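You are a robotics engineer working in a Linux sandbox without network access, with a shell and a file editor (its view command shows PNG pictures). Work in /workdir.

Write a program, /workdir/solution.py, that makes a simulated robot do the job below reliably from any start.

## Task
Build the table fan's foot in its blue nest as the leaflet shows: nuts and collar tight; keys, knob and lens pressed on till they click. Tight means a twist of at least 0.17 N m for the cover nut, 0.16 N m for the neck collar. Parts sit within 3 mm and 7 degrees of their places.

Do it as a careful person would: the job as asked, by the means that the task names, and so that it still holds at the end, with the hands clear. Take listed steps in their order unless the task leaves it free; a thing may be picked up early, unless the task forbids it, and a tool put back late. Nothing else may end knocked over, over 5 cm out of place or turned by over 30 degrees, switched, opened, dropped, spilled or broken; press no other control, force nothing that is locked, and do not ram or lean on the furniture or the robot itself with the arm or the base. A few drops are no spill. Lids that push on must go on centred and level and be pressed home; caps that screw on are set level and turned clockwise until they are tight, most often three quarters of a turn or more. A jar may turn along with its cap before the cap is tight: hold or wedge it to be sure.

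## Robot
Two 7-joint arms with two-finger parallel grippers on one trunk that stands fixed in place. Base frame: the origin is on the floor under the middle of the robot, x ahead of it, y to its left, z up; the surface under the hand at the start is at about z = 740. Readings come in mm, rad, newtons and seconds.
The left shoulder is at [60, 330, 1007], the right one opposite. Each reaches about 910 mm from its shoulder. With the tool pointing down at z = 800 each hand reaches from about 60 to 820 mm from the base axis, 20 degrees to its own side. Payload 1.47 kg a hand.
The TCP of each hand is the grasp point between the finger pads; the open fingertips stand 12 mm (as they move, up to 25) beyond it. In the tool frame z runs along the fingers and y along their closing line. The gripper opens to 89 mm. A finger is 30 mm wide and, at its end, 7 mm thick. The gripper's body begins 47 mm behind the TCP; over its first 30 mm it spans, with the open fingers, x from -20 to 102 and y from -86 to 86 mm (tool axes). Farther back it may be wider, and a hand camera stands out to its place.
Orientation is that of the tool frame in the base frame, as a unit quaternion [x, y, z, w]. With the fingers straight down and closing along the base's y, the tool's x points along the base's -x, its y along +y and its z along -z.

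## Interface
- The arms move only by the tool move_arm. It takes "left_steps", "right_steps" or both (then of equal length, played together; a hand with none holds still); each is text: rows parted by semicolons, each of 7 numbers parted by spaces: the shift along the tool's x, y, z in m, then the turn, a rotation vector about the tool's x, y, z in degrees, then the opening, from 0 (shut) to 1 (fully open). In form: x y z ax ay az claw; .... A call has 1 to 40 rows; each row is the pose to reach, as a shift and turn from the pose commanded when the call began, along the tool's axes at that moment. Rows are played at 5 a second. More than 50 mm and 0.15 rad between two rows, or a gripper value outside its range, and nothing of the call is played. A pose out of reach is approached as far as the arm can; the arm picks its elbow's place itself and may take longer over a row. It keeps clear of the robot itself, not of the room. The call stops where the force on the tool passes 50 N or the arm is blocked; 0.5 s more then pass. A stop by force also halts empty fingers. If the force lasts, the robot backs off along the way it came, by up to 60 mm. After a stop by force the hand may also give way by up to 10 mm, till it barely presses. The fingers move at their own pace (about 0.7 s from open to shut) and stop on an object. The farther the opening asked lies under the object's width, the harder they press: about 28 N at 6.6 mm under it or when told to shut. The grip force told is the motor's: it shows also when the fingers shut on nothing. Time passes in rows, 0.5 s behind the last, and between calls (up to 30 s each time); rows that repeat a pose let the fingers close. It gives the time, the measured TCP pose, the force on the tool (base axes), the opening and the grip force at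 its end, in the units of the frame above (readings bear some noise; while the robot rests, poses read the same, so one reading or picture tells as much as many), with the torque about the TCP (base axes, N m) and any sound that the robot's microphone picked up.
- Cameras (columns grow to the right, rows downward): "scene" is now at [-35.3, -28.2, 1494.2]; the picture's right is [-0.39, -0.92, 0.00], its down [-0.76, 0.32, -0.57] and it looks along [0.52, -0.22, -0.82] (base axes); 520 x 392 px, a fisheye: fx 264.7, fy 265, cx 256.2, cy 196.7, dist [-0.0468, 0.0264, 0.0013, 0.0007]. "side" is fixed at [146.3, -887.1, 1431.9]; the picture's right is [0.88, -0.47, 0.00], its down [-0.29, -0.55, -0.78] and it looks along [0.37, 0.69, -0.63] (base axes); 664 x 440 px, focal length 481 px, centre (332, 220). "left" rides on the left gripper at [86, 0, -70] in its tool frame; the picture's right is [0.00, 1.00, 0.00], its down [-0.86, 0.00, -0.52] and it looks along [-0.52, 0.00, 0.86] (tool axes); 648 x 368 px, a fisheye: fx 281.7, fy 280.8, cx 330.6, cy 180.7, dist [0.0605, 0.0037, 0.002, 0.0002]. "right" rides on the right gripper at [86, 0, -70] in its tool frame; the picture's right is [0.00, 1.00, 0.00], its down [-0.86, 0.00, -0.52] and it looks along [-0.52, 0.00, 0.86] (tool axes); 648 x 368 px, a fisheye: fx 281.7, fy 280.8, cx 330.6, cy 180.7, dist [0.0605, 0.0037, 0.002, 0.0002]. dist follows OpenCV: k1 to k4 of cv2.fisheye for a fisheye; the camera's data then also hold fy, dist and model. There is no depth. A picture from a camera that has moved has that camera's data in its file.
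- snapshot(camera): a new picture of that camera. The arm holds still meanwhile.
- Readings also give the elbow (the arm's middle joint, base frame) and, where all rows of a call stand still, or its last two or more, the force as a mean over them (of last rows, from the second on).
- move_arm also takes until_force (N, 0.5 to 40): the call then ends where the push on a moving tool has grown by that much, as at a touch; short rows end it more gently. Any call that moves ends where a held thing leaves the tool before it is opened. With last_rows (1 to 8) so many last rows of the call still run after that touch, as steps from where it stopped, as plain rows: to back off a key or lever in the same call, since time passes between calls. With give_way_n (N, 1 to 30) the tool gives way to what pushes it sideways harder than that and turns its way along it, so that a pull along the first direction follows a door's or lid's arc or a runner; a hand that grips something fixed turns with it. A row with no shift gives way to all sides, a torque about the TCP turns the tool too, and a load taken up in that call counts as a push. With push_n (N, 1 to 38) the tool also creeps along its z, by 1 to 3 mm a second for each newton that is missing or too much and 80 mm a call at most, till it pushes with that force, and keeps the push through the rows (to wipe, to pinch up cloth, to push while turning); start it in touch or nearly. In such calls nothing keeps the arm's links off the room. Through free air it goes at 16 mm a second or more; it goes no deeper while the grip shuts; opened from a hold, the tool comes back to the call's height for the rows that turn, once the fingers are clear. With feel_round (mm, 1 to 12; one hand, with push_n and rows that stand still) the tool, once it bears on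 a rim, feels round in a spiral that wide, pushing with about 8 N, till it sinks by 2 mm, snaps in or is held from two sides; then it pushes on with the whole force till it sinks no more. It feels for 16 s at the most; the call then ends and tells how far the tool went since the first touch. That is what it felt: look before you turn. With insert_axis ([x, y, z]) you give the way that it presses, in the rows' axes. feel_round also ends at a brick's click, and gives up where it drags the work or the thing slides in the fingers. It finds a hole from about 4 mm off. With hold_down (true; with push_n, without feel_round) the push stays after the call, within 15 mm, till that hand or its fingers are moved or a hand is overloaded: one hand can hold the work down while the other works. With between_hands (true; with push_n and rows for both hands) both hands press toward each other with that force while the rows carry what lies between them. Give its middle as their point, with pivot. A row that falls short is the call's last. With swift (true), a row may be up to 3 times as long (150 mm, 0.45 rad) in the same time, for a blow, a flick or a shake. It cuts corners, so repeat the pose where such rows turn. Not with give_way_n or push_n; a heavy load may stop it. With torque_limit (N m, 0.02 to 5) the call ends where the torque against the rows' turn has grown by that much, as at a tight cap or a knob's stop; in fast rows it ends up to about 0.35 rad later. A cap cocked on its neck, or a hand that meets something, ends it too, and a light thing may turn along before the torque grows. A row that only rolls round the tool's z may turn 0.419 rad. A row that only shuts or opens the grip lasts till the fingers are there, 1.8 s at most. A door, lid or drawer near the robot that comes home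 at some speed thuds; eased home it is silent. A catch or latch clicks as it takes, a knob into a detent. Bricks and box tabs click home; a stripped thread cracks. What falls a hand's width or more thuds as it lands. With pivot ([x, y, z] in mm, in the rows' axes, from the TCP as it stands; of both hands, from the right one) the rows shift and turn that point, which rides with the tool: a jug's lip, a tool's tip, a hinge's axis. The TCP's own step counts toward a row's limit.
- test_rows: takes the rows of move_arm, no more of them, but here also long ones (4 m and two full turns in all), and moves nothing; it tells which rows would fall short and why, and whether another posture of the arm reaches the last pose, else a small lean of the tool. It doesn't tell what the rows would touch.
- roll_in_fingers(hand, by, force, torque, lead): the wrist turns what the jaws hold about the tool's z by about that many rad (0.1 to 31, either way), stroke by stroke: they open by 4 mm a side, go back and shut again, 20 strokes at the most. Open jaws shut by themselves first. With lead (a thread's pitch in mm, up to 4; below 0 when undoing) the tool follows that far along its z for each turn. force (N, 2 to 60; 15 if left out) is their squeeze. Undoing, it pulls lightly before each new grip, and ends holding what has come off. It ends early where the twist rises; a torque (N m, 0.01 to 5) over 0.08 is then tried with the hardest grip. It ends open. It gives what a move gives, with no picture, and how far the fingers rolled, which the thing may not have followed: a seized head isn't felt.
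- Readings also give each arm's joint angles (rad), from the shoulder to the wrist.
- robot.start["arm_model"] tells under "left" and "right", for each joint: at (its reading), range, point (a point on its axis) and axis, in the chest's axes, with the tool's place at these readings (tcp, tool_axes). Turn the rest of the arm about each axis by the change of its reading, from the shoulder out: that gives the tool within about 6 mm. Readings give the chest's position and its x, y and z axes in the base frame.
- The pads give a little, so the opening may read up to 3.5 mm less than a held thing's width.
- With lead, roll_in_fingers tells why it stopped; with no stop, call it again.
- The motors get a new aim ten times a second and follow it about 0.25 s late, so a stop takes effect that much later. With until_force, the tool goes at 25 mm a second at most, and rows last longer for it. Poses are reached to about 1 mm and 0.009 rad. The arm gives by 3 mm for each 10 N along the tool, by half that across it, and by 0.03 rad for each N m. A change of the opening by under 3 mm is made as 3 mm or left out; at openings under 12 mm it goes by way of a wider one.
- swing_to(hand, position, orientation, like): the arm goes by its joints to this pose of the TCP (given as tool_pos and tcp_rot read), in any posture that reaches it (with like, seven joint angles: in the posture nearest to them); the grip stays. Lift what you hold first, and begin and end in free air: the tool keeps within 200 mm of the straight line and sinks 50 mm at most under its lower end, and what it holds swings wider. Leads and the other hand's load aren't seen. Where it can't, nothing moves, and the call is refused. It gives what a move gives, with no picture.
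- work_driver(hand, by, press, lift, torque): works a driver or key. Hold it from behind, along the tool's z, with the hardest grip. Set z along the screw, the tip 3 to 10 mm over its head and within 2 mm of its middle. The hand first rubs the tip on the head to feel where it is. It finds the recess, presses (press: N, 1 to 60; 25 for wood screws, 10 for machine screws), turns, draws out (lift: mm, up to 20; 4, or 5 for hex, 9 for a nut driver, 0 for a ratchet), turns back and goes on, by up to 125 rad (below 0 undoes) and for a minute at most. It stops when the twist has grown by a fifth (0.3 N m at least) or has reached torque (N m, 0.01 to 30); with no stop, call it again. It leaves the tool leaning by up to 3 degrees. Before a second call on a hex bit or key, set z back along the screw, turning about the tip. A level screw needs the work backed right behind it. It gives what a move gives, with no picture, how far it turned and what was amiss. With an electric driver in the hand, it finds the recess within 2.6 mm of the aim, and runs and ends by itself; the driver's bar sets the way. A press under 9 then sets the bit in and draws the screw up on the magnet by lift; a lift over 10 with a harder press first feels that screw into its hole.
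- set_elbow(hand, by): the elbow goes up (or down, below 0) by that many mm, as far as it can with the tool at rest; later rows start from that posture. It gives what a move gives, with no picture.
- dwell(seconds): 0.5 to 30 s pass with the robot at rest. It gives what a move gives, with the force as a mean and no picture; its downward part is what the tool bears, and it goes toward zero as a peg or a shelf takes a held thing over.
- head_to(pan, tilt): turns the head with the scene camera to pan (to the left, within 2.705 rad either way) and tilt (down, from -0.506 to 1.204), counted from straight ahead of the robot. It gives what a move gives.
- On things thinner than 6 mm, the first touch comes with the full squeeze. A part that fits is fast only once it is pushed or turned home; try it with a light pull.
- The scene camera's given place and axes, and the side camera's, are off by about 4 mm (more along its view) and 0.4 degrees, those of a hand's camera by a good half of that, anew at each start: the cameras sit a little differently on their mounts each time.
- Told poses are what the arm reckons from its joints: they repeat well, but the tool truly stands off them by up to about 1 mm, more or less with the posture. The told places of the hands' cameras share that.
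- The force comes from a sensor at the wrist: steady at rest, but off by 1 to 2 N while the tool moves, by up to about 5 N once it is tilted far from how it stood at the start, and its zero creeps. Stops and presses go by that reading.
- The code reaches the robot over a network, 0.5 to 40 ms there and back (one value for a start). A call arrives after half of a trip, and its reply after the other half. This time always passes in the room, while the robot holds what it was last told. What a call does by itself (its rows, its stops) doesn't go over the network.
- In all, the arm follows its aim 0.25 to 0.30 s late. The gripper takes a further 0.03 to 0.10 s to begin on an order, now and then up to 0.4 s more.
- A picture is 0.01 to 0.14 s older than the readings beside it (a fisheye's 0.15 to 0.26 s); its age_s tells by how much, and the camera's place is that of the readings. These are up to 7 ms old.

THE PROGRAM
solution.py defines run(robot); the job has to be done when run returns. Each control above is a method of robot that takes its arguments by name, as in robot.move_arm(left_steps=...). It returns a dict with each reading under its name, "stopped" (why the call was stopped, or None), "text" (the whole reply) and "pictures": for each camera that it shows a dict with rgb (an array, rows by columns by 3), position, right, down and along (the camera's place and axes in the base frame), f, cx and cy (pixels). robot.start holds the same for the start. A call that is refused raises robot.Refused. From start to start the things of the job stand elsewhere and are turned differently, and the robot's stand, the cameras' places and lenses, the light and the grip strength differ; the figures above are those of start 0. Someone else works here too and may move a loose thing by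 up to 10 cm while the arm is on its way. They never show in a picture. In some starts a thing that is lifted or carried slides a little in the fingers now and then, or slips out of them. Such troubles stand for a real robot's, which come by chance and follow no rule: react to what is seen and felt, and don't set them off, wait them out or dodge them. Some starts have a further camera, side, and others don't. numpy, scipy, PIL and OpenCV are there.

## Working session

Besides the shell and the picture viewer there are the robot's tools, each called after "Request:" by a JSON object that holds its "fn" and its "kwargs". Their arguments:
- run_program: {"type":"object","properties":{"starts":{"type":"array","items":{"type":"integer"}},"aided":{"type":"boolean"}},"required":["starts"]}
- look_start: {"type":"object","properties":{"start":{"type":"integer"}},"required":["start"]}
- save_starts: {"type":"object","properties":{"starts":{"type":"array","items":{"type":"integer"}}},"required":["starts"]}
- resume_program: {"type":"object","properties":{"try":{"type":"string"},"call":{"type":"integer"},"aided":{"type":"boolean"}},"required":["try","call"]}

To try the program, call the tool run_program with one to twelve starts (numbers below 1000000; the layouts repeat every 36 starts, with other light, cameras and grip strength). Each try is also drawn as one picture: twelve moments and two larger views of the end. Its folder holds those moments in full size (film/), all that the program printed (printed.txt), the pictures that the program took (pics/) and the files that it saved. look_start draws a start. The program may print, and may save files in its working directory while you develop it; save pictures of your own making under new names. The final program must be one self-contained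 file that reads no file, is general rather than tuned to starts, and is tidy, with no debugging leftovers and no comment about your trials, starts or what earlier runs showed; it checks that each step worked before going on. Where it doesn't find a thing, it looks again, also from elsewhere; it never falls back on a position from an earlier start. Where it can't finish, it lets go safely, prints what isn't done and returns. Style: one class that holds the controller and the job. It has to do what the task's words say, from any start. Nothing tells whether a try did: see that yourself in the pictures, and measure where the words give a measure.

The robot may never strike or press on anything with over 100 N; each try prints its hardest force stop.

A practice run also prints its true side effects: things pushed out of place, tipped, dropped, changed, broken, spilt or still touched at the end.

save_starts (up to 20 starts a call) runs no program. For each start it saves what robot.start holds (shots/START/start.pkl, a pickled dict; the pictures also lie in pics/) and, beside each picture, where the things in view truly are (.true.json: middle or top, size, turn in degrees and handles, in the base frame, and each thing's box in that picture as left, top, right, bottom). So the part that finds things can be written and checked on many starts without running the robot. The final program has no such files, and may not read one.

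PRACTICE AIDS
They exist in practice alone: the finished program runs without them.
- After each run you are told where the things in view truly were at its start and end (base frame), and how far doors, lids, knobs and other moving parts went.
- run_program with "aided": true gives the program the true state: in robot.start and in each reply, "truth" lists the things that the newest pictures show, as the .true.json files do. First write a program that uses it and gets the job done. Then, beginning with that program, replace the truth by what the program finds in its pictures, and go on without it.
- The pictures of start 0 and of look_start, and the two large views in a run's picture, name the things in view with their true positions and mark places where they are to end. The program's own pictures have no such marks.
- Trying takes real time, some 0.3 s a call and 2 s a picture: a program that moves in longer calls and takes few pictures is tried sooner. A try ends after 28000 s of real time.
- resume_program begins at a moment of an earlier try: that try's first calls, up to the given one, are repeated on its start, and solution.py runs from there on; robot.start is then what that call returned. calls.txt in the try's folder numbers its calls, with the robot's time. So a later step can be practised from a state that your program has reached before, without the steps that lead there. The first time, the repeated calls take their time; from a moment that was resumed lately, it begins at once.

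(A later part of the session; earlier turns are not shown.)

```bash
cd /workdir; ls; wc -l src/*.py; cat mk.sh; cat src/a_geometry.py src/b_models.py
```

```text
base.py
ed.py
fitlib.py
geo.py
lib.py
m1.py
m2.py
m3.py
m4.py
m5.py
m6.py
mk.sh
nn.sh
pairs.py
pics
runs
shots
solution.py
src
start0
stats.py
t1.py
t2.py
t3.py
t4.py
t5.py
t6.py
t7.py
t8.py
t9.py
tmp
tools.py
v1.py
v2.py
v3.py
  187 src/a_geometry.py
  283 src/b_models.py
  132 src/c_vision.py
  339 src/d_finding.py
  760 src/e_job.py
   50 src/z_debug.py
 1751 total
#!/bin/bash
# mk.sh [final] [extra file]: builds lib.py and solution.py from src/
cd /workdir; cat src/[a-e]_*.py > lib.py
if [ "$1" = final ]; then cp lib.py solution.py; else cat lib.py src/z_debug.py $1 > solution.py; fi
python3 -c "import ast;ast.parse(open('solution.py').read())"
"""Builds the table fan's foot in its nest, in the order of the leaflet.

Lengths are in mm and angles in degrees; poses are 4 x 4 matrices. Things are modelled as sets of
upright prisms, found by their colours and measured by fitting their edges to the pictures of the
hand cameras, which are first calibrated on the nest.
"""
from functools import lru_cache
from types import SimpleNamespace as Record

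import cv2
import numpy as np
from scipy.spatial.transform import Rotation


# ---------------------------------------------------------------------------------------- frames

def twist(move):
    """The pose of a shift (three numbers) and a rotation vector (three more)."""
    pose = np.eye(4)
    pose[:3, 3] = move[:3]
    pose[:3, :3] = cv2.Rodrigues(np.radians(np.array(move[3:6], float)))[0]
    return pose


def untwist(pose):
    return np.r_[pose[:3, 3], Rotation.from_matrix(pose[:3, :3]).as_rotvec(degrees=True)]


def frame(x=0.0, y=0.0, z=0.0, yaw=0.0):
    return twist([x, y, z, 0, 0, yaw])


def tool_frame(position, heading, lean=0.0):
    """Fingers down, the camera's side toward heading, the fingertips leant toward that side."""
    return frame(*position, heading) @ np.diag([1.0, -1, -1, 1]) @ twist([0, 0, 0, 0, lean, 0])


def at_height(pose, z):
    return frame(z=z - pose[2, 3]) @ pose


def carry(pose, points):
    return np.asarray(points, float) @ pose[:3, :3].T + pose[:3, 3]


def yaw_of(pose):
    return np.degrees(np.arctan2(pose[1, 0], pose[0, 0]))


def wrap(angle, period=360):
    return (angle + period / 2) % period - period / 2


def apart(a, b):
    """The level distance between two poses."""
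    return np.hypot(*(a[:2, 3] - b[:2, 3]))


inverse = np.linalg.inv


# ---------------------------------------------------------------------------------------- shapes

LIGHTER, DARKER = (0.6, 0.6, 0.6), (-0.6, -0.6, -0.6)
REDDER, LESS_RED, BLUER, GREYER = (1, 0, 0), (-1, 0, 0), (0, -0.7, 1.2), (1.3, -0.3, -0.3)


def box(length, width, foot, top, at=(0, 0), corner=0, hole=False, edges='tfs', step=(0, 0, 0)):
    """An upright prism, or a hole of that form.

    edges names those that show in pictures: the top's, the foot's and the sides'. step is the way
    in which the colour changes inward over them, where that is known.
    """
    return Record(half=np.array([length, width]) / 2, foot=foot, top=top, at=np.array(at, float),
                  corner=corner, hole=hole, edges=edges, step=step)


def disc(diameter, foot, top, **more):
    return box(diameter, diameter, foot, top, corner=diameter / 2, **more)


def bore(diameter, foot, top, edges='t', step=DARKER, **more):
    return disc(diameter, foot, top, hole=True, edges=edges, step=step, **more)


def side_distance(prism, points):
    """How far points lie outside the prism's outline; below zero within it."""
    d = np.abs(points[..., :2] - prism.at) - prism.half + prism.corner
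    return (np.hypot(np.maximum(d[..., 0], 0), np.maximum(d[..., 1], 0))
            + np.minimum(np.maximum(d[..., 0], d[..., 1]), 0) - prism.corner)


def within(shape, points, skin=0.15):
    inside = np.zeros(points.shape[:-1], bool)
    z = points[..., 2]
    for prism in shape:
        grown = skin if prism.hole else -skin
        hit = (z > prism.foot - skin) & (z < prism.top + grown)
        hit[hit] = side_distance(prism, points[hit]) < grown
        inside = inside & ~hit if prism.hole else inside | hit
    return inside


def outline(prism, gap):
    """Points round the prism and the outward normals there."""
    points, normals = [], []
    core = prism.half - prism.corner
    for k, sign in enumerate(([1, 1], [-1, 1], [-1, -1], [1, -1])):
        if prism.corner > 1.5:
            count = int(np.ceil(prism.corner * np.pi / 2 / gap))
            angle = (k + (np.arange(count) + 0.5) / count) * np.pi / 2
            normals.append(np.c_[np.cos(angle), np.sin(angle)])
            points.append(core * sign + prism.corner * normals[-1])
        reach = core[k % 2] - 0.75
        if reach > 0:
            normal = np.array([[0, 1], [-1, 0], [0, -1], [1, 0]][k])
            along = np.linspace(-reach, reach, int(2 * reach / gap) + 2)
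            points.append(normal * prism.half + along[:, None] * np.abs(normal[::-1]))
            normals.append(np.tile(normal, (len(along), 1)))
    return np.vstack(points) + prism.at, np.vstack(normals)


def corners_of(prism):
    """Points round the prism's foot and top."""
    xy = outline(prism, 2)[0]
    return np.vstack([np.c_[xy, np.full(len(xy), z)] for z in (prism.foot, prism.top)])


def edges_of(shape, eye, gap):
    """Rows of a point on an edge, the edge's direction there and the colour step over it."""
    rows = []

    def add(xy, z, direction, step):
        count = len(xy) if np.ndim(xy) == 2 else len(z)
        rows.append(np.hstack([np.broadcast_to(xy, (count, 2)), np.broadcast_to(z, count)[:, None],
                               np.broadcast_to(direction, (count, 3)), np.tile(step, (count, 1))]))

    for prism in shape:
        xy, normal = outline(prism, gap)
        tangent = np.c_[-normal[:, 1], normal[:, 0], np.zeros(len(xy))]
        if 't' in prism.edges:
            # Where the side shows as a thin strip, its upper edge can't be told from its lower one.
            slant = (normal * (eye[:2] - xy)).sum(1) / np.linalg.norm(eye - [*prism.at, prism.top])
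            plain = prism.hole | (slant < 0.01) | (slant > 0.13)
            add(xy[plain], prism.top, tangent[plain] * np.sign(eye[2] - prism.top), prism.step)
        if 'f' in prism.edges:
            add(xy, prism.foot, tangent * np.sign(eye[2] - prism.foot), prism.step)
        if 's' in prism.edges:
            view = eye[:2] - prism.at
            if (prism.half == prism.corner).all():
                spread = np.arccos(min(1, prism.corner / np.hypot(*view)))
                angle = np.arctan2(view[1], view[0]) + np.array([spread, -spread])
                corners = prism.corner * np.c_[np.cos(angle), np.sin(angle)]
            else:
                corners = (prism.half - 0.3 * prism.corner) * [[1, 1], [-1, 1], [-1, -1], [1, -1]]
            for corner in corners:
                up = np.sign(corner[1] * view[0] - corner[0] * view[1])
                add(corner + prism.at, np.arange(prism.foot + 1.5, prism.top - 1, gap), (0, 0, up),
                    prism.step)
    return np.vstack(rows)


def in_sight(points, eye, things):
    """Which points none of the things, pairs of a shape and its pose, hides from the eye."""
    way = eye - points
    way /= np.linalg.norm(way, axis=1)[:, None]
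    depths = np.r_[np.geomspace(0.8, 12, 9), np.arange(16, 190, 4.5)]
    probes = points[:, None] + way[:, None] * depths[:, None]
    free = np.ones(len(points), bool)
    for shape, pose in things:
        free[free] = ~within(shape, carry(inverse(pose), probes[free])).any(1)
    return free


def clearance(points, things, enough=10.0):
    """The least distance from the points to the things, up to enough; below zero within one."""
    least = enough
    for shape, pose in things:
        low = points[points[:, 2] < pose[2, 3] + max(prism.top for prism in shape) + enough]
        local = carry(inverse(pose), low)
        for prism in shape:
            if len(local) and not prism.hole:
                aside, above = side_distance(prism, local), local[:, 2] - prism.top
                least = min(least, (np.hypot(np.maximum(aside, 0), np.maximum(above, 0))
                                    + np.minimum(np.maximum(aside, above), 0)).min())
    return least


# ------------------------------------------------------------------------------------- the robot

HANDS = ('left', 'right')
SHOULDER = {'left': np.array([60.0, 330, 1007]), 'right': np.array([60.0, -330, 1007])}
CAMERA = np.array([86.0, 0, -70])   # in the tool frame
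FULL_OPENING = 89.0
GIVE = np.array([0.15, 0.15, 0.3])  # mm for each newton on the tool, along its axes
MOST_SWING = 155                    # of the camera's side from straight outward: the wrist's range


def azimuth(hand, position):
    return np.degrees(np.arctan2(position[1] - SHOULDER[hand][1], position[0] - SHOULDER[hand][0]))


def swing_of(hand, tool):
    return wrap(yaw_of(tool) - azimuth(hand, tool[:3, 3]))


def spare_reach(hand, tool):
    """How much farther the arm could stretch in this pose."""
    wrist = tool[:3, 3] - 246.7 * tool[:3, 2] - SHOULDER[hand]
    along = wrist @ tool[:3, 2]
    return 649 - np.hypot(along, np.linalg.norm(wrist - along * tool[:3, 2]) - 76)


def is_steep(tool):
    """Whether the hand leans as it does at either end of a quarter turn."""
    return not -0.3 < tool[2, 0] < 0.8


def reaches(hand, tool):
    """Whether the arm can take this pose. It leans steeply only in its own plane, well ahead of it."""
    spare, swing = spare_reach(hand, tool), abs(swing_of(hand, tool))
    if is_steep(tool):
        return 7 < spare < 440 and swing < 11 and abs(azimuth(hand, tool[:3, 3])) < 38
    return spare > 7 and swing < MOST_SWING


def tip_depth(opening):
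    """How far the fingertips stand beyond the TCP: their links swing on an arc."""
    return np.sqrt(55 ** 2 - (opening / 2 - 9) ** 2) - 29.8


def finger_shape(opening, margin=0.0):
    """The two fingers with their links, in the tool frame."""
    tip = tip_depth(opening)
    return [box(width + 2 * margin, thickness + 2 * margin, tip - upper, tip - lower + margin,
                at=(0, side * (opening + thickness) / 2), edges='')
            for side in (1, -1)
            for width, thickness, lower, upper in ((30, 7, 0, 17), (32, 13, 16, 41),
                                                   (38, 22, 40, 53), (38, 36, 52, 76))]


@lru_cache(maxsize=None)
def hand_points(width, opening):
    """Points on the hand in the tool frame: wrist, body, camera, and the fingers both open and shut
    to that width."""
    fingers = finger_shape(opening) + finger_shape(width)[::4]
    body = [box(122, 172, -77, -47, at=(41, 0)), box(170, 120, -160, -75, at=(35, 0)),
            box(180, 110, -290, -200, at=(-40, 0))]
    points = []
    for prism, gap in [(p, 3) for p in fingers] + [(p, 7) for p in body]:
        x, y = (np.linspace(m - h, m + h, int(2 * h / gap) + 2) for m, h in zip(prism.at, prism.half))
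        points += [[a, b, prism.top] for a in x for b in y]
        points += [[a, b, z] for a in x[[0, -1]] for b in y for z in np.arange(prism.foot, prism.top, 7)]
    return np.array(points)


# ------------------------------------------------------------------------------------ the things
# The nest's frame lies on the bench under its middle: x to the right and y to the rear, as the
# leaflet draws it. A part's frame lies under the middle of its foot.

PLATE, DECK = 16.0, 54.0            # the tops of the base plate and of the fitted cover
STUDS = ((-68, 36), (68, 36))
LAMP_AT, TIMER_AT, SWITCH_AT, NECK_AT = (8, -4), (62, -36), (-34, -42), (0, 38)
CAPACITOR_AT, TERMINAL_AT = (0, 38), (-52, -6)
LAMP_SEAT_TOP = 28.0
STEMS = (-33, -11, 11, 33)


def fence(length, width, at):
    return [box(length + 6.7, width + 6.7, PLATE, 24, at=at, edges='t', step=LIGHTER),
            box(length + 2.5, width + 2.5, PLATE, 24, at=at, hole=True, edges='t', step=DARKER)]


NEST = [box(246, 165, 0, 9, edges=''),
        box(224.8, 165, 0, 15, edges='t', step=(0, 0, 1.2)),
        box(199.8, 139.6, 0, 15.2, corner=10, edges='t', step=(0.8, 0, -1))]
BASE = (NEST + fence(38, 20, CAPACITOR_AT) + fence(36, 14, TERMINAL_AT) + fence(92, 24, SWITCH_AT)
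        + fence(40, 40, TIMER_AT)
        + [disc(19.2, PLATE, LAMP_SEAT_TOP, at=LAMP_AT, edges='t', step=LIGHTER),
           bore(13, PLATE, LAMP_SEAT_TOP, at=LAMP_AT)]
        + [disc(6, PLATE, 63.5, at=at, edges='') for at in STUDS]
        + [disc(6.4, 9, 10, at=(x, y), edges='t', step=REDDER)
           for x in (-121, 121) for y in (-77, 77)])

BENCH_SOCKET = [box(32, 44, 0, 3), disc(21, 3, 14)]
BENCH_SOCKET_AT = (-370, 50)
OFF_BENCH = [box(2000, 400, 0, 2, at=(0, -398)), *[box(400, 2000, 0, 2, at=(x, 0)) for x in (-780, 780)]]
LEAFLET = [box(200, 424, 0, z + 20, at=(100 + z * np.tan(np.radians(30)), 0), edges='')
           for z in range(0, 260, 20)]


def tint(brightness, redness, blueness):
    """The ranges of a colour's tones, as tones_of gives them."""
    return np.array([np.log(brightness), redness, blueness]).T


BLACK = tint((25, 170), (-0.2, 0.25), (-0.2, 0.12))
WHITE = tint((160, 400), (-0.15, 0.12), (-0.2, 0.12))
CHROME = tint((85, 400), (-0.3, 0.1), (-0.15, 0.12))
BRASS = tint((60, 400), (-0.05, 0.4), (-1.6, -0.12))
PAPER = tint((70, 400), (-0.2, 0.2), (-0.3, 0.15))
KEY_TINTS = {'red': tint((110, 300), (0.55, 1.6), (-0.4, 0.15)), 'white': WHITE,
             'yellow': tint((140, 400), (0, 0.3), (-1.6, -0.4)),
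             'blue': tint((110, 300), (-0.9, -0.1), (0.25, 0.9))}


def grip(width, tips, heading=0, at=(0, 0), aside=0, lean=0, fits=True, rights=False):
    """A way to hold a part: the width there, the fingertips' height over its foot, the hand's
    heading and place in its frame, how far the fingers stand aside and how they lean. Some grips
    do not serve to fit the part, only to fetch or to right it. hold is the tool's pose in the part's frame."""
    hold = tool_frame((0, 0, 0), heading, lean)
    hold[:3, 3] = [*at, tips] - carry(hold, [aside, 0, tip_depth(width)])
    return Record(width=width, tips=tips, heading=heading, at=at, aside=aside, lean=lean, fits=fits,
                  hold=hold, rights=rights)


def kind(name, shape, face, colour, period, grips):
    """A kind of part. It is found by the colour of its level face at that height; period is the
    turn after which it looks the same, zero for a round part."""
    part = Record(name=name, shape=shape, face=face, colour=colour, period=period, grips=grips,
                  radius=np.linalg.norm(outline(shape[0], 2)[0], axis=1).max(),
                  height=max(prism.top for prism in shape), form=shape, lie=np.eye(4), righted=None)
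    part.upright, part.postures, part.details = part, [part], shape
    return part


WEIGHT = kind('weight', [disc(46, 0, 20, edges='t', step=GREYER), bore(7, 0, 20)],
              20, BLACK, 0, [grip(46, 4), grip(46, 10)])
CAPACITOR = kind('capacitor', [box(38, 20, 0, 26, edges='t', step=GREYER)]
                 + [box(3, 5, 26, 32, at=(x, 0), edges='') for x in (-12, 12)],
                 26, BLACK, 180, [grip(20, 11), grip(38, 11, 90)])
TERMINAL = kind('terminal block', [box(36, 14, 0, 18)],
                18, tint((70, 220), (-0.8, -0.05), (-0.7, -0.17)), 180,
                [grip(14, 10), grip(36, 10, 90)])
LAMP = kind('lamp', [disc(12, 0, 31, step=REDDER), disc(8, 31, 45, edges='ts', step=REDDER)],
            45, tint((130, 400), (0.05, 0.45), (-0.8, -0.2)), 0, [grip(12, 15)])
SWITCH = kind('switch', [box(92, 24, 0, 23.5, edges='t', step=GREYER)]
              + [box(side, side, foot, top, at=(x, 0), edges='')
                 for x in STEMS for side, foot, top in ((8, 23.5, 39), (4, 39, 47.5))],
              23.5, tint((45, 170), (0.08, 0.7), (-0.6, -0.07)), 180,
              [grip(24, 11), grip(74, 26, 90, fits=False)])
TIMER = kind('timer', [box(40, 40, 0, 26, step=REDDER), disc(6, 44.5, 52, edges='s'),
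                       disc(9, 26, 44.5, edges='s', step=(0, -0.5, -1))],
             26, tint((130, 300), (-0.1, 0.2), (-0.4, -0.12)), 90, [grip(40, 11)])
COVER = kind('cover', [box(200, 140, 0, 38, corner=10, edges='t', step=REDDER),
                       disc(34, 38, 60, at=NECK_AT, edges='t'), bore(26, 38, 60, at=NECK_AT),
                       disc(32, 38, 43, at=TIMER_AT, edges=''), bore(12, 0, 43, at=TIMER_AT),
                       bore(9.8, 0, 38, at=LAMP_AT), *[bore(6.5, 0, 38, at=at) for at in STUDS],
                       box(77.5, 11.8, 0, 38, at=SWITCH_AT, hole=True, edges='t', step=DARKER)],
             38, WHITE, 360, [grip(34, 41, heading, NECK_AT, fits=heading % 180 == 0)
                              for heading in range(0, 360, 30)])
NUT = kind('nut', [disc(23, 0, 12, edges='t', step=REDDER), bore(5.5, 0, 12, step=LESS_RED)],
           12, BRASS, 0, [grip(23, 3)])
KEYS = [kind(f'{name} key', [box(18.7, 23.7, 0, 13.5, corner=1, edges='t',
                                 step=BLUER if name == 'blue' else REDDER)], 13.5, colour, 180,
             [*[grip(24, 3, aside=aside) for aside in (0, 5, -5)], grip(19, 3, 90, fits=False)])
        for name, colour in KEY_TINTS.items()]
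RING = kind('trim ring', [disc(43, 0, 8, edges='t', step=REDDER), bore(33, 0, 8, step=LESS_RED)],
            8, CHROME, 0, [grip(43, 2)])
LENS = kind('lens', [disc(15, 0, 11, step=REDDER)],
            11, tint((120, 400), (0.33, 0.9), (-1.8, -0.45)), 0, [grip(15, 3)])
KNOB = kind('knob', [disc(28, 0, 14, edges=''), disc(26.5, 14, 15.5, edges='t', step=GREYER)],
            15.5, BLACK, 0, [grip(28, 5)])
TUBE = kind('tube', [disc(25, 0, 70, edges='t', step=REDDER), bore(19, 0, 70, step=LESS_RED)],
            70, CHROME, 0, [grip(25, 40)])
COLLAR = kind('collar', [disc(44, 0, 16, edges='t', step=GREYER), bore(26, 0, 16, step=LESS_RED)],
              16, BLACK, 0, [grip(45, 4)])


def stands(part):
    return part is part.upright


def tilted(part, heading, tilt):
    """The kind of the part as it lies when tilted toward a heading. Its form is turned as lie tells,
    and its shape is the room that it then takes."""
    turn = twist([0, 0, 0, 0, tilt, 0]) @ frame(yaw=-heading)
    solids = [prism for prism in part.details if not prism.hole]
    ends = np.array([np.sort(carry(turn, corners_of(prism)), 0)[[0, -1]] for prism in solids])
    origin = np.r_[ends[0].mean(0)[:2], ends[..., 2].min()]
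    shape = [box(*(high - low)[:2], low[2], high[2], (low + high)[:2] / 2, (tilt == 180) * 0.99 * prism.corner)
             for prism, (low, high) in zip(solids, ends - origin)]
    grips = [grip(span, tips, side, aside=aside, fits=False)
             for side, span in zip((90, 0, 270, 180), np.tile(2 * shape[0].half, 2)) if span < 80
             for tips in np.arange(2, shape[0].top - 1, 4) for aside in (0, 9, -9)]
    lying = kind(part.name, shape, shape[0].top, part.colour, part.period if tilt == 180 else 360, grips)
    lying.form, lying.lie, lying.upright = part.details, frame(*-origin) @ turn, part
    return lying


def toppled(part, heading, tilt, righted, purchase=None, colour=None):
    """The kind of the part as it lies when tilted by 90 or 180 degrees.

    A quarter turn that brings its side toward -x down makes it the righted kind. For that turn the
    fingers lean into the corner between that side and the bench; purchase is the width that they
    hold and their distance from that side.
    """
    lying = tilted(part, heading, tilt)
    length, width = 2 * lying.shape[0].half
    width, front = purchase or (width, np.clip(length / 2 - 15, -6, 20))
    front += min(prism.at[0] - prism.half[0] for prism in lying.shape)
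    lying.grips += [grip(width, 2.5, side, (front + 30 * np.cos(np.radians(lean)), 0), -15 * np.sign(lean), lean,
                         fits=False, rights=True) for side, lean in ((180, 55), (0, -35))[:1 + (tilt == 90)]]
    lying.righted, lying.colour = righted, part.colour if colour is None else colour
    part.postures.append(lying)
    return lying


def may_topple(part, details, headings=(0,), overturns=False, **more):
    """Notes the sides on which the part may come to lie, and whether also on its top. details is its
    form with all that tells these postures apart."""
    part.details = details
    sides = [toppled(part, heading, 90, part, **more) for heading in headings]
    if overturns:
        toppled(part, headings[0], 180, sides[0])


may_topple(WEIGHT, [disc(46, 0, 20), bore(7, 0, 20, 'tf')])
may_topple(CAPACITOR, [box(38, 20, 0, 26),
                       *[box(5, 1.6, 26, 32.6, (x, 0), edges='ts', step=REDDER) for x in (-12, 12)]], (90, 0))
may_topple(TERMINAL, [box(36, 14, 0, 18),
                      *[disc(6.4, 17, 18, at=(x, 0), edges='t', step=REDDER) for x in (-11, 0, 11)]], (90,), True)
may_topple(LAMP, LAMP.shape, colour=PAPER)
may_topple(SWITCH, [box(*2 * p.half, p.foot, p.top, p.at) for p in SWITCH.shape], (90,), purchase=(74, 25))
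may_topple(TIMER, [box(40, 40, 0, 26), disc(9, 26, 44.5), disc(6, 44.5, 52)])
may_topple(NUT, [disc(23, 3.2, 12), disc(14.4, 0, 3.2), bore(6.4, 0, 12, 'tf', LESS_RED)], overturns=True)
for key in KEYS:
    may_topple(key, [box(18.5, 23.5, 0, 13.8), box(18.5, 23.5, 8.7, 10.1, edges='tf'),
                     box(4.9, 4.9, 0, 8, hole=True, edges='f', step=DARKER)], (0, 90), True)
may_topple(LENS, [disc(15, 0, 10.5), disc(10.6, 10.5, 12, edges='t'), bore(8, 0, 8, 'f')], overturns=True)
may_topple(KNOB, [disc(28, 0, 14.5), disc(24, 14.5, 16.7, edges='t'), bore(6.6, 0, 8, 'f')], overturns=True)
may_topple(TUBE, [disc(25, 0, 70), bore(19, 0, 70, 'tf', LESS_RED)])
may_topple(COLLAR, [disc(44.4, 0, 16), bore(35.4, 0, 13.5, 'f'), bore(26.6, 13.5, 16, 'tf', LESS_RED)],
           overturns=True)


def stems_and_keys(count):
    """What shows of the switch through the cover, with so many keys on."""
    return ([box(side, side, foot, top, at=(x, 0), edges='t', step=LIGHTER)
             for x in STEMS for side, foot, top in ((8, 23.5, 39), (4.8, 39, 47.5))]
            + [box(18.7, 23.7, 39.5, 53.9, at=(x, 0), corner=1, edges='t') for x in STEMS[:count]])


def step(part, at, z, entry, caught=None, on=None, nudge=8, clicks=False, torque=0.0, pitch=0.0):
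    """Where a part goes in the nest; on is the part that carries it. Its foot may first touch at
    the entry height, and has found its way in once it is lower than caught. nudge is the push, in
    newtons, that it bears on its way there without tipping in the fingers."""
    return Record(kind=part, seat=frame(*at, z), entry=entry, caught=caught or z + 2, on=on,
                  nudge=nudge, clicks=clicks, torque=torque, pitch=pitch)


STEPS = [*[step(WEIGHT, at, PLATE, 63.5) for at in STUDS],
         step(CAPACITOR, CAPACITOR_AT, PLATE, 24), step(TERMINAL, TERMINAL_AT, PLATE, 24),
         step(LAMP, LAMP_AT, PLATE, LAMP_SEAT_TOP),
         step(SWITCH, SWITCH_AT, PLATE, 24), step(TIMER, TIMER_AT, PLATE, 24),
         step(COVER, (0, 0), PLATE, 45),
         *[step(NUT, at, DECK, 63.5, 61.5, torque=0.17, pitch=1.0) for at in STUDS],
         *[step(key, np.add(SWITCH_AT, (x, 0)), 55.5, 63.5, 60.5, SWITCH, clicks=True)
           for key, x in zip(KEYS, STEMS)],
         step(RING, TIMER_AT, DECK, 60, nudge=4), step(LENS, LAMP_AT, DECK, 62, 59, clicks=True),
         step(KNOB, TIMER_AT, 60.5, 69, 66, TIMER, clicks=True),
         step(TUBE, NECK_AT, DECK, 76),
         step(COLLAR, NECK_AT, 67, 124, 73.3, nudge=4, torque=0.16, pitch=1.5)]

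# The switch looks the same both ways round, but each stem has a catch only for its own key. The
# first key is tried on the stem at the other end: if it meets its catch there, the switch is turned.
KEY_TRIAL = step(KEYS[0], np.add(SWITCH_AT, (STEMS[-1], 0)), 55, 63.5, on=SWITCH)
FREE_SINKING = 7.6                  # a key sinks farther than this on a stem that is not its own
PROBING_SPOTS = sorted(((0.8 * x, 0.8 * y) for x in range(-3, 4) for y in range(-3, 4) if x * x + y * y < 11),
                       key=lambda spot: np.hypot(spot[0], 1.3 * spot[1]))
```

```bash
cd /workdir; cat src/c_vision.py src/d_finding.py
```

```text
# -------------------------------------------------------------------------------------- pictures

def make_view(picture, tool=None, opening=FULL_OPENING):
    """A picture with its camera; for a hand's camera also the tool's pose and its fingers."""
    u, _, v = np.linalg.svd(np.array([picture['right'], picture['down'], picture['along']]).T)
    pose = np.eye(4)
    pose[:3, :3], pose[:3, 3] = u @ v, picture['position']
    colour = cv2.GaussianBlur(picture['rgb'].astype(np.float32), (0, 0), 0.7)
    return Record(colour=colour, tones=tones_of(colour), pose=pose, tool=tool, opening=opening,
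                  focal=np.array([picture['f'], picture['fy']]),
                  centre=np.array([picture['cx'], picture['cy']]), dist=np.array(picture['dist']))


def tones_of(colour):
    """The logarithms of brightness, redness and blueness, with the teal bench as light meter."""
    red, green, blue = cv2.split(colour)
    bench = (green > 1.5 * red) & (np.abs(blue - green) < 0.2 * green) & (green > 30)
    gain = 110 / np.median(colour[bench], 0)[[1, 1, 2]] if bench.sum() > 2000 else 1
    red, green, blue = cv2.split(np.log(colour * gain + 2))
    return np.dstack([np.maximum(np.maximum(red, green), blue), red - green, blue - green])


def likeness(tones, colour):
    """One where the tones lie in the colour's ranges, falling to zero just outside them."""
    beyond = np.maximum(colour[0] - tones, tones - colour[1]).max(-1)
    return np.clip(1 - beyond / 0.12, 0, 1).astype(np.float32)


def remounted(view, mount):
    return Record(**{**vars(view), 'pose': view.pose @ mount})


def project(view, points):
    q = (points - view.pose[:3, 3]) @ view.pose[:3, :3]
    radius = np.hypot(q[..., 0], q[..., 1]) + 1e-9
    angle = np.arctan2(radius, q[..., 2])
    bent = angle * np.polyval([*view.dist[::-1], 1], angle * angle)
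    return q[..., :2] * (bent / radius)[..., None] * view.focal + view.centre


def in_picture(view, pixels):
    rows, columns = view.colour.shape[:2]
    last = rows - (3 if view.tool is None else 32)
    return ((pixels[..., 1] > 2) & (pixels[..., 1] < last)
            & (np.linalg.norm(pixels - view.centre, axis=-1) < 0.46 * columns))


def sample(image, pixels):
    pixels = pixels.astype(np.float32)
    return cv2.remap(image, pixels[..., 0], pixels[..., 1], cv2.INTER_LINEAR)


def level_grid(middle, half, z, gap):
    """Points of a level plane; the columns run along x and the rows along y."""
    x, y = (m + np.arange(-int(h / gap), int(h / gap) + 1) * gap for m, h in zip(middle, half))
    return np.dstack([*np.meshgrid(x, y), np.full((len(y), len(x)), z)])


def find_edges(view, pixels, normals, steps, reach):
    """Along each normal, the offset and the strength of the best edge within reach."""
    along = np.arange(-reach - 1, reach + 1.01, 0.5)
    lines = pixels[:, None] + along[:, None] * normals[:, None]
    beside = (normals[:, ::-1] * [-1.2, 1.2])[:, None]
    profile = sum(sample(view.colour, lines + k * beside) for k in (-1, 0, 1)) / 3
    change = profile[:, 2:] - profile[:, :-2]
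    slope = np.where(steps.any(1)[:, None], np.maximum((change * steps[:, None]).sum(2), 0),
                     np.linalg.norm(change, axis=2))
    before, here, after = slope[:, :-2], slope[:, 1:-1], slope[:, 2:]
    peaks = here * ((here > before) & (here >= after))
    best = np.arange(len(pixels)), (peaks * np.exp(-2 * (along[2:-2] / reach) ** 2)).argmax(1)
    bend = np.minimum(before[best] - 2 * here[best] + after[best], -1e-6)
    shift = np.clip(0.25 * (before[best] - after[best]) / bend, -0.25, 0.25)
    return along[2:-2][best[1]] + shift, peaks[best]


def fit(views, shape, pose, slack, searches, others=(), mount_slack=(0,) * 6, gap=1.5, lie=np.eye(4)):
    """Moves a shape, and the camera on its mount, till the shape's edges lie on those in the views.

    slack and mount_slack tell how far each of the six freedoms is likely to be off, searches how
    many pixels wide each round looks, others what may hide the shape and lie how it lies in the
    pose. The result's match is the share of the edge points that found an edge at their place; its
    proof sums what speaks for the shape and against it, most of all the edges of known colour step.
    """
    slack = np.array([*slack, *mount_slack], float)
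    free = np.flatnonzero(slack)
    move = np.zeros(12)
    seen = []
    for view in views:
        eye = view.pose[:3, 3]
        rows = edges_of(shape, carry(inverse(pose @ lie), eye), gap)
        rows = rows[in_picture(view, project(view, carry(pose @ lie, rows[:, :3])))]
        things = [(shape, pose @ lie), (finger_shape(view.opening, 0.8), view.tool), *others]
        rows = rows[in_sight(carry(pose @ lie, rows[:, :3]), eye, things)]
        if len(rows):
            seen.append((view, rows))
    if not seen:
        return Record(pose=pose, move=move[:6], mount=np.eye(4), match=0.0, proof=0.0)

    def pixels_at(move, nudge=0.0):
        placed, mount = pose @ twist(move[:6]) @ lie, twist(move[6:])
        return [project(remounted(view, mount), carry(placed, rows[:, :3] + nudge * rows[:, 3:6]))
                for view, rows in seen]

    for reach in (*searches, 2):
        pixels, normals, offsets, weights = pixels_at(move), [], [], []
        for (view, rows), here, ahead in zip(seen, pixels, pixels_at(move, 0.1)):
            way = ahead - here
            normals.append(way[:, ::-1] * [1, -1] / (np.linalg.norm(way, axis=1)[:, None] + 1e-9))
            offset, strength = find_edges(view, here, normals[-1], rows[:, 6:], reach)
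            offsets.append(offset)
            weights.append(np.clip((strength - 1.5) / 8, 0, 1))
        pixels, normals = np.vstack(pixels), np.vstack(normals)
        offsets, weights = np.hstack(offsets), np.hstack(weights)
        slopes = np.array([((np.vstack(pixels_at(move + 0.01 * np.eye(12)[k])) - pixels)
                            * normals).sum(1) / 0.01 for k in free]).T
        step = np.zeros(len(free))
        for scale in (0.8, 0.5, 0.3, 0.2, 0.2):
            trust = weights / (1 + ((offsets - slopes @ step) / (scale * reach)) ** 2)
            step = np.linalg.solve(slopes.T @ (slopes * trust[:, None]) + np.diag(slack[free] ** -2),
                                   slopes.T @ (trust * offsets) - move[free] / slack[free] ** 2)
        move[free] += step
    on_edge = np.sqrt(weights) * np.exp(-((offsets - slopes @ step) / 1.0) ** 2)
    marked = np.hstack([rows[:, 6:].any(1) for _, rows in seen])
    return Record(pose=pose @ twist(move[:6]), move=move[:6], mount=twist(move[6:]),
                  match=on_edge.mean(), proof=np.where(marked, 6 * (on_edge - 0.35), on_edge - 0.45).sum())


def measure(views, part, pose, shift, rise, searches, others=()):
    """Fits a part that rests level, and may be off by about so much sideways and in height."""
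    slack = shift, shift, rise, 0, 0, 2 * shift * bool(part.period)
    return fit(views, part.form, pose, slack, searches, others, lie=part.lie)


# --------------------------------------------------------------------------------- finding parts

LEAST_SCORE = 0.2


def silhouette(view, shape, pose):
    """A mask of the pixels that the shape covers."""
    mask = np.zeros(view.colour.shape[:2], np.float32)
    for prism in shape:
        if not prism.hole:
            hull = cv2.convexHull(project(view, carry(pose, corners_of(prism))).astype(np.int32))
            cv2.fillConvexPoly(mask, hull, 1)
    return mask


def unhidden(view):
    """A mask of the pixels that the fingers and the picture's border leave free."""
    pixels = np.dstack(np.meshgrid(*map(np.arange, view.colour.shape[1::-1])))
    return in_picture(view, pixels) * (1 - silhouette(view, finger_shape(view.opening, 2.5), view.tool))


def slide_between(before, after, part, pose):
    """How far a held part, at that pose in the first view, has slid down by the second; zero if
    the two can't be matched, as with a part that mirrors its surroundings."""
    covered = cv2.dilate(silhouette(before, part.shape, pose), np.ones((5, 5)))
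    pixels = np.argwhere(covered * before.mask * after.mask)[:, ::-1]
    pixels = pixels[None, ::len(pixels) // 20000 + 1]
    first, second = (np.tanh(np.linalg.norm(cv2.Sobel(np.log(view.colour + 12), -1, 0, 1), axis=2) / 0.64)
                     for view in (before, after))
    face = carry(pose, [0, 0, part.face])

    def match(slide):
        shift = project(before, face - [0, 0, slide]) - project(before, face)
        return np.corrcoef(sample(first, pixels), sample(second, pixels + shift))[0, 1]

    best = max(np.arange(-6, 16, 0.25), key=match)
    return best if match(best) > 0.35 else 0.0


def colour_map(views, colour, grid):
    """How well the grid's points have the colour, over the views that see them from nearby."""
    total, weights = np.zeros(grid.shape[:2]), np.full(grid.shape[:2], 0.05)
    for view in views:
        eye = view.pose[:3, 3]
        near = np.ix_(np.abs(grid[:, 0, 1] - eye[1]) < 300, np.abs(grid[0, :, 0] - eye[0]) < 300)
        if grid[near].size:
            pixels = project(view, grid[near])
            distance = np.linalg.norm(grid[near][..., :2] - eye[:2], axis=2)
            weight = sample(view.mask, pixels) * np.clip((300 - distance) / 130, 0, 1)
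            total[near] += weight * likeness(sample(view.tones, pixels), colour)
            weights[near] += weight
    return (total / weights).astype(np.float32)


def template_peaks(image, grid, templates, count, spacing):
    """The best places for any of the templates, which are given by their yaws: scores and poses."""
    best, yaws = np.full(image.shape, -1.0, np.float32), np.zeros(image.shape)
    for yaw, template in templates.items():
        score = cv2.filter2D(image, -1, template.astype(np.float32), borderType=cv2.BORDER_CONSTANT)
        yaws[score > best] = yaw
        best = np.maximum(best, score)
    peaks = []
    for _ in range(count):
        at = np.unravel_index(best.argmax(), best.shape)
        if best[at] > 0.2:
            peaks.append((best[at], frame(*grid[at], yaws[at])))
        best[np.linalg.norm(grid - grid[at], axis=2) < spacing] = -1
    return peaks


def face_and_margin(part, z, gap, yaw=0.0):
    """A level grid round the part, with the masks of its face and of a margin round its body."""
    grid = level_grid((0, 0), (part.radius + 8,) * 2, z, gap)
    points = carry(frame(yaw=-yaw), grid)
    body = within(part.shape, points + [0, 0, 0.5 if z == 0 else -0.5], 0)
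    distance = gap * cv2.distanceTransform((~body).astype(np.uint8), cv2.DIST_L2, 3)
    return grid, body & ~within(part.shape, points + [0, 0, 2], 0), (distance > 2) & (distance < 7)


def colour_shares(views, part, pose):
    """How well the part's colour shows on its face, and on the ground round it."""
    gap = 1 + part.radius / 30
    top, face, _ = face_and_margin(part, part.face, gap)
    foot, _, margin = face_and_margin(part, 0, gap)
    shares = []
    for points in (carry(pose, top[face]), carry(pose, foot[margin])):
        seen = []
        for view in views:
            pixels = project(view, points)[None]
            free = (sample(view.mask, pixels)[0] > 0.5) & in_sight(points, view.pose[:3, 3],
                                                                   [(part.shape, pose)])
            seen += list(likeness(sample(view.tones, pixels)[0, free], part.colour))
        shares.append(sum(seen) / max(len(seen), len(points) / 3))
    return shares


def best_views(views, pose, count=4):
    """The views that see this place best."""
    def rank(view):
        hidden = sample(view.mask, project(view, pose[None, None, :3, 3]))[0, 0] < 0.5
        return apart(view.pose, pose) + 1000 * hidden

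    views = sorted(views, key=rank)[:count]
    return [view for view in views if rank(view) < max(290, rank(views[0]) + 1)]


def sighting(views, part, pose, rise=0):
    """The part as measured near a pose whose height is known to within rise, scored from zero to one."""
    views = best_views(views, pose)
    result = max((measure(views, part, pose, 4, rise, searches) for searches in ((5, 3, 2.5), (12, 9, 6, 4, 2.5))),
                 key=lambda result: result.match)
    face, ground = colour_shares(views, part, result.pose)
    return Record(kind=part, pose=result.pose, sure=True, match=result.match, score=result.match * (face - ground))


def candidates(views, part, middle, half, level, fixed, count, rise=0):
    """Sightings at the places in an area where the part may stand on that level, the best first."""
    gap = 1.0 if max(half) < 100 and part.radius < 60 else 1.5 if part.radius < 60 else 3.0
    grid = level_grid(middle, np.add(half, part.radius), level + part.face, gap)
    image = colour_map(views, part.colour, grid)
    for shape, pose in fixed:
        image[within(shape, carry(inverse(pose), grid * [1, 1, 0] + [0, 0, level + 1]))] = 0
    turns = int(np.radians(part.period) * part.radius / (2 * gap)) + 1
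    templates = {}
    for yaw in np.arange(turns) * part.period / turns:
        _, face, margin = face_and_margin(part, part.face, gap, yaw)
        templates[yaw] = face / face.sum() - margin / margin.sum()
    found = [sighting(views, part, at_height(peak, level) @ frame(yaw=turn), rise)
             for _, peak in template_peaks(image, grid, templates, count, part.radius + 5)
             for turn in ((0, 180) if part.period == 360 else (0,))]
    return sorted(found, key=lambda item: -item.score)


def overlap(a, b):
    """Whether two sightings claim the same room."""
    return any(side_distance(one.kind.shape[0], carry(inverse(one.pose), other.pose[:3, 3])) < 3
               for one, other in ((a, b), (b, a)))


def find_parts(views, kinds, nest, fixed, upset=None):
    """Sightings of the parts on the bench, as many of each kind as the list names. Parts of the
    upset kind may lie in any posture."""
    wanted = [part.name for part in kinds]
    sightings = []
    for part in {part.name: part for part in kinds}.values():
        count = 3 + 2 * wanted.count(part.name) if part.radius < 60 else 1
        for posture in part.postures if part is upset else [part]:
            sightings += candidates(views, posture, nest[:2, 3] + [55, 0], (270, 560), nest[2, 3], fixed, count)
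    found = []
    for item in sorted(sightings, key=lambda item: -item.score):
        if (item.score > LEAST_SCORE and item.kind.name in wanted
                and not any(overlap(item, other) for other in found)):
            found.append(item)
            wanted.remove(item.kind.name)
    return found


def in_nest(pose, nest, margin=0):
    return side_distance(NEST[0], carry(inverse(nest), pose[:3, 3])) < margin


def find_on_seat(views, part, seat, entry, others):
    """The sighting of a part that sits in its place or is caught up to so far above it, or None."""
    result = max((fit(views, part.details, frame(z=z) @ seat, (1, 1, 3, 0, 0, 3), (6, 4, 2.5), others, gap=1)
                  for z in np.arange(0, entry + 4, 4)), key=lambda result: result.proof)
    if result.match > 0.42 and colour_shares(views, part, result.pose)[0] > 0.5:
        return Record(kind=part, pose=result.pose, sure=True, score=result.match)
    return None


def recognise(views, last, nest, fixed, others):
    """The sighting of a part near its last one, in whichever posture, or None."""
    part = last.kind.upright
    seen = []
    for level in (0, PLATE, 27, 38, DECK) if in_nest(last.pose, nest, 60) else (0,):
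        for posture in part.postures:
            seen += [item for item in candidates(views, posture, last.pose[:2, 3], (130, 130), nest[2, 3] + level,
                                                 () if level else fixed, 3, 4 * bool(level))
                     if in_nest(item.pose, nest) == bool(level) and item.score > 0.05]
    seen = [item for item in seen if not any(
        overlap(item, other) and item.pose[2, 3] < other.pose[2, 3] + other.kind.face - 4 for other in others)]
    best = max(seen, key=lambda item: item.score - apart(item.pose, last.pose) / 1000, default=None)
    if best is None or best.score < 0.1 + apart(best.pose, last.pose) / 1000:
        return None

    def proof(item):
        result = fit(views, part.details, item.pose, (1, 1, 0.5, 0, 0, 3), (3, 2), gap=1, lie=item.kind.lie)
        return result.proof - np.linalg.norm((item.pose @ item.kind.lie - last.pose @ last.kind.lie)[:3, 3])

    return max((item for item in seen if overlap(item, best)), key=proof)


def find_nest(view, z):
    """The pose of the blue frame in a view that shows the whole of it, or None."""
    gap = 2.0
    grid = level_grid((600, 0), (400, 500), z + 12, gap)
    pixels = project(view, grid)
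    red, green, blue = cv2.split(sample(view.colour, pixels))
    mask = (blue > 1.25 * green) & (blue > 1.4 * red) & (blue > 35) & in_picture(view, pixels)
    templates = {}
    for yaw in np.arange(-135, -44, 1.5):
        points = carry(frame(yaw=-yaw), level_grid((0, 0), (160, 160), 0, gap))
        rim = (side_distance(NEST[0], points) < 0) & (side_distance(NEST[2], points) > 0)
        templates[yaw] = rim / rim.sum()
    peaks = template_peaks(mask.astype(np.float32), grid, templates, 1, 0)
    return at_height(peaks[0][1], z) if peaks and peaks[0][0] > 0.5 else None


def find_leaflet(views, nest):
    """The pose of the leaflet's foot, or None."""
    gap = 3.0
    grid = level_grid(nest[:2, 3] + [270, 0], (130, 420), nest[2, 3], gap)
    templates = {}
    for yaw in np.arange(-15, 15.1, 0.75):
        x, y, _ = cv2.split(carry(frame(yaw=-yaw), level_grid((0, 0), (75, 230), 0, gap)))
        templates[yaw] = np.sign(x) * ((np.abs(x) < 15) & (np.abs(y) < 212)) * gap ** 2 / (15 * 424)
    peaks = template_peaks(colour_map(views, PAPER, grid), grid, templates, 1, 0)
    return peaks[0][1] if peaks else None


# -------------------------------------------------------------------------------------- planning

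def fetching_grips(part):
    """The part's grips, the upright ones also with leaning fingers that hold it near their lower
    corners and so reach farther."""
    inset = min(2 + 0.2 * part.face, 9)
    return [way for way in part.grips if way.rights or not way.aside] + [
        grip(way.width, (way.tips if way.tips > 12 else 2) + inset * np.sin(np.radians(lean)),
             way.heading, way.at, inset - 15, lean, way.fits)
        for way in part.grips if not way.aside for lean in (14, 26, 38, 50)]


def best_stance(hand, poses, way, openings, room, least):
    """Of these poses of a part, the one that suits the grip best, with the hand's opening.

    The arm must reach it and lift the part to the room's ceiling, and the hand must keep the least
    clearance from the room's things. None if no pose will do.
    """
    best = None
    for pose in poses:
        tool = pose @ way.hold
        if reaches(hand, tool) and reaches(hand, at_height(pose, room.ceiling) @ way.hold):
            for rank, opening in enumerate(openings):
                free = clearance(carry(tool, hand_points(way.width, opening)), room.things, 8.0)
                merit = free - 2 * rank - (swing_of(hand, tool) / 100) ** 2
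                if free > least and (best is None or merit > best.merit):
                    best = Record(pose=pose, tool=tool, opening=opening, merit=merit)
                if free > 6:
                    break
    return best


def alike(part, pose):
    """The poses in which the part looks as in this one."""
    return [pose @ frame(yaw=turn) for turn in range(0, 360, part.period or 10)]


def loose_stance(hand, poses, way, room):
    """The best stance round a part that is loose."""
    openings = [min(way.width + spare, FULL_OPENING) for spare in (16, 11, 7)]
    return best_stance(hand, poses, way, openings, room, 2.0)


def stances_in_nest(part, seat, room):
    """The hands and grips that can fit the part, each with its best stance."""
    stances = [(hand, way, best_stance(hand, alike(part, seat), way, [way.width + 5], room, 0.8))
               for hand in HANDS for way in part.grips if way.fits]
    return [entry for entry in stances if entry[2]]


def direct_plans(part, pose, places, room):
    """The ways to take the part from this pose straight to its place."""
    picks = [loose_stance(hand, alike(part, pose), way, room) for hand, way, _ in places]
    return [Record(hand=hand, way=way, pick=pick, place=place, fits=True,
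                   merit=pick.merit + min(place.merit, 3) - 0.1 * part.grips.index(way))
            for (hand, way, place), pick in zip(places, picks) if pick]


def turning_plans(part, pose, places, room):
    """The ways to lift the part out of its place and put it back the other way round."""
    picks = [loose_stance(hand, [min(alike(part, pose), key=lambda p: p[:3, 0] @ place.pose[:3, 0])], way, room)
             for hand, way, place in places]
    return [Record(hand=hand, way=way, pick=pick, place=place, fits=True, merit=pick.merit)
            for (hand, way, place), pick in zip(places, picks) if pick]


def is_handy(part, pose, places, room):
    """Whether the part could well be fitted from this pose or, if it lies, be turned up there."""
    if part.righted:
        return any(loose_stance(hand, alike(part, pose), way, room)
                   for hand in HANDS for way in part.grips if way.rights)
    lifted = at_height(pose, room.ceiling)
    return direct_plans(part, pose, [(hand, way, place) for hand, way, place in places
                                     if spare_reach(hand, lifted @ way.hold) > 22], room)


def stance_to_set_down(hand, part, pose, way, places, room):
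    """A stance that leaves the part on clear bench near the pose: handy, or at least turned up."""
    spots = level_grid(room.nest[:2, 3] + [20, 0], (180, 480), room.nest[2, 3], 20).reshape(-1, 3)
    rim = np.vstack([outline(prism, 4)[0] for prism in part.shape])
    rim = np.c_[np.vstack([rim, rim / 2]), np.ones(2 * len(rim))]
    inner, margin = part.shape[0].half.min(), 10.0 if part is COVER else 22.0
    nearest = None
    for spot in spots[np.linalg.norm(spots - pose[:3, 3], axis=1).argsort()]:
        if clearance(spot[None] + [0, 0, 1], room.things, 200.0) < inner + margin:
            continue
        for turn in sorted(range(-180, 180, 15), key=abs):
            turned = frame(*spot, yaw_of(pose) + turn)
            if (reaches(hand, at_height(turned, room.ceiling) @ way.hold)
                    and clearance(carry(turned, rim), room.things, margin) >= margin):
                stance = loose_stance(hand, [turned], way, room)
                if stance and is_handy(part, turned, places, room):
                    return stance
                nearest = nearest or stance
    return nearest if way.rights else None


def once_lifted(part, way):
    """The kind and the grip that a part is set down with; a righting grip gives it a quarter turn."""
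    if not way.rights:
        return part, way
    return part.righted, Record(**{**vars(way), 'hold': part.righted.lie @ inverse(part.lie) @ way.hold})


def fetch_plans(part, pose, places, room):
    """A way, if there is one, to turn the part up or to bring it to where it is handy."""
    picks = [(hand, way, loose_stance(hand, alike(part, pose), way, room))
             for hand in HANDS for way in fetching_grips(part)]
    plans = [Record(hand=hand, way=way, pick=pick, fits=False,
                    merit=pick.merit - abs(way.lean) / 8 - 2 * (not way.fits) + 20 * way.rights)
             for hand, way, pick in picks if pick]
    for plan in sorted(plans, key=lambda plan: -plan.merit)[:6]:
        lifted, way = once_lifted(part, plan.way)
        plan.place = stance_to_set_down(plan.hand, lifted, plan.pick.pose, way, places, room)
        if plan.place:
            return [plan]
    return []
```

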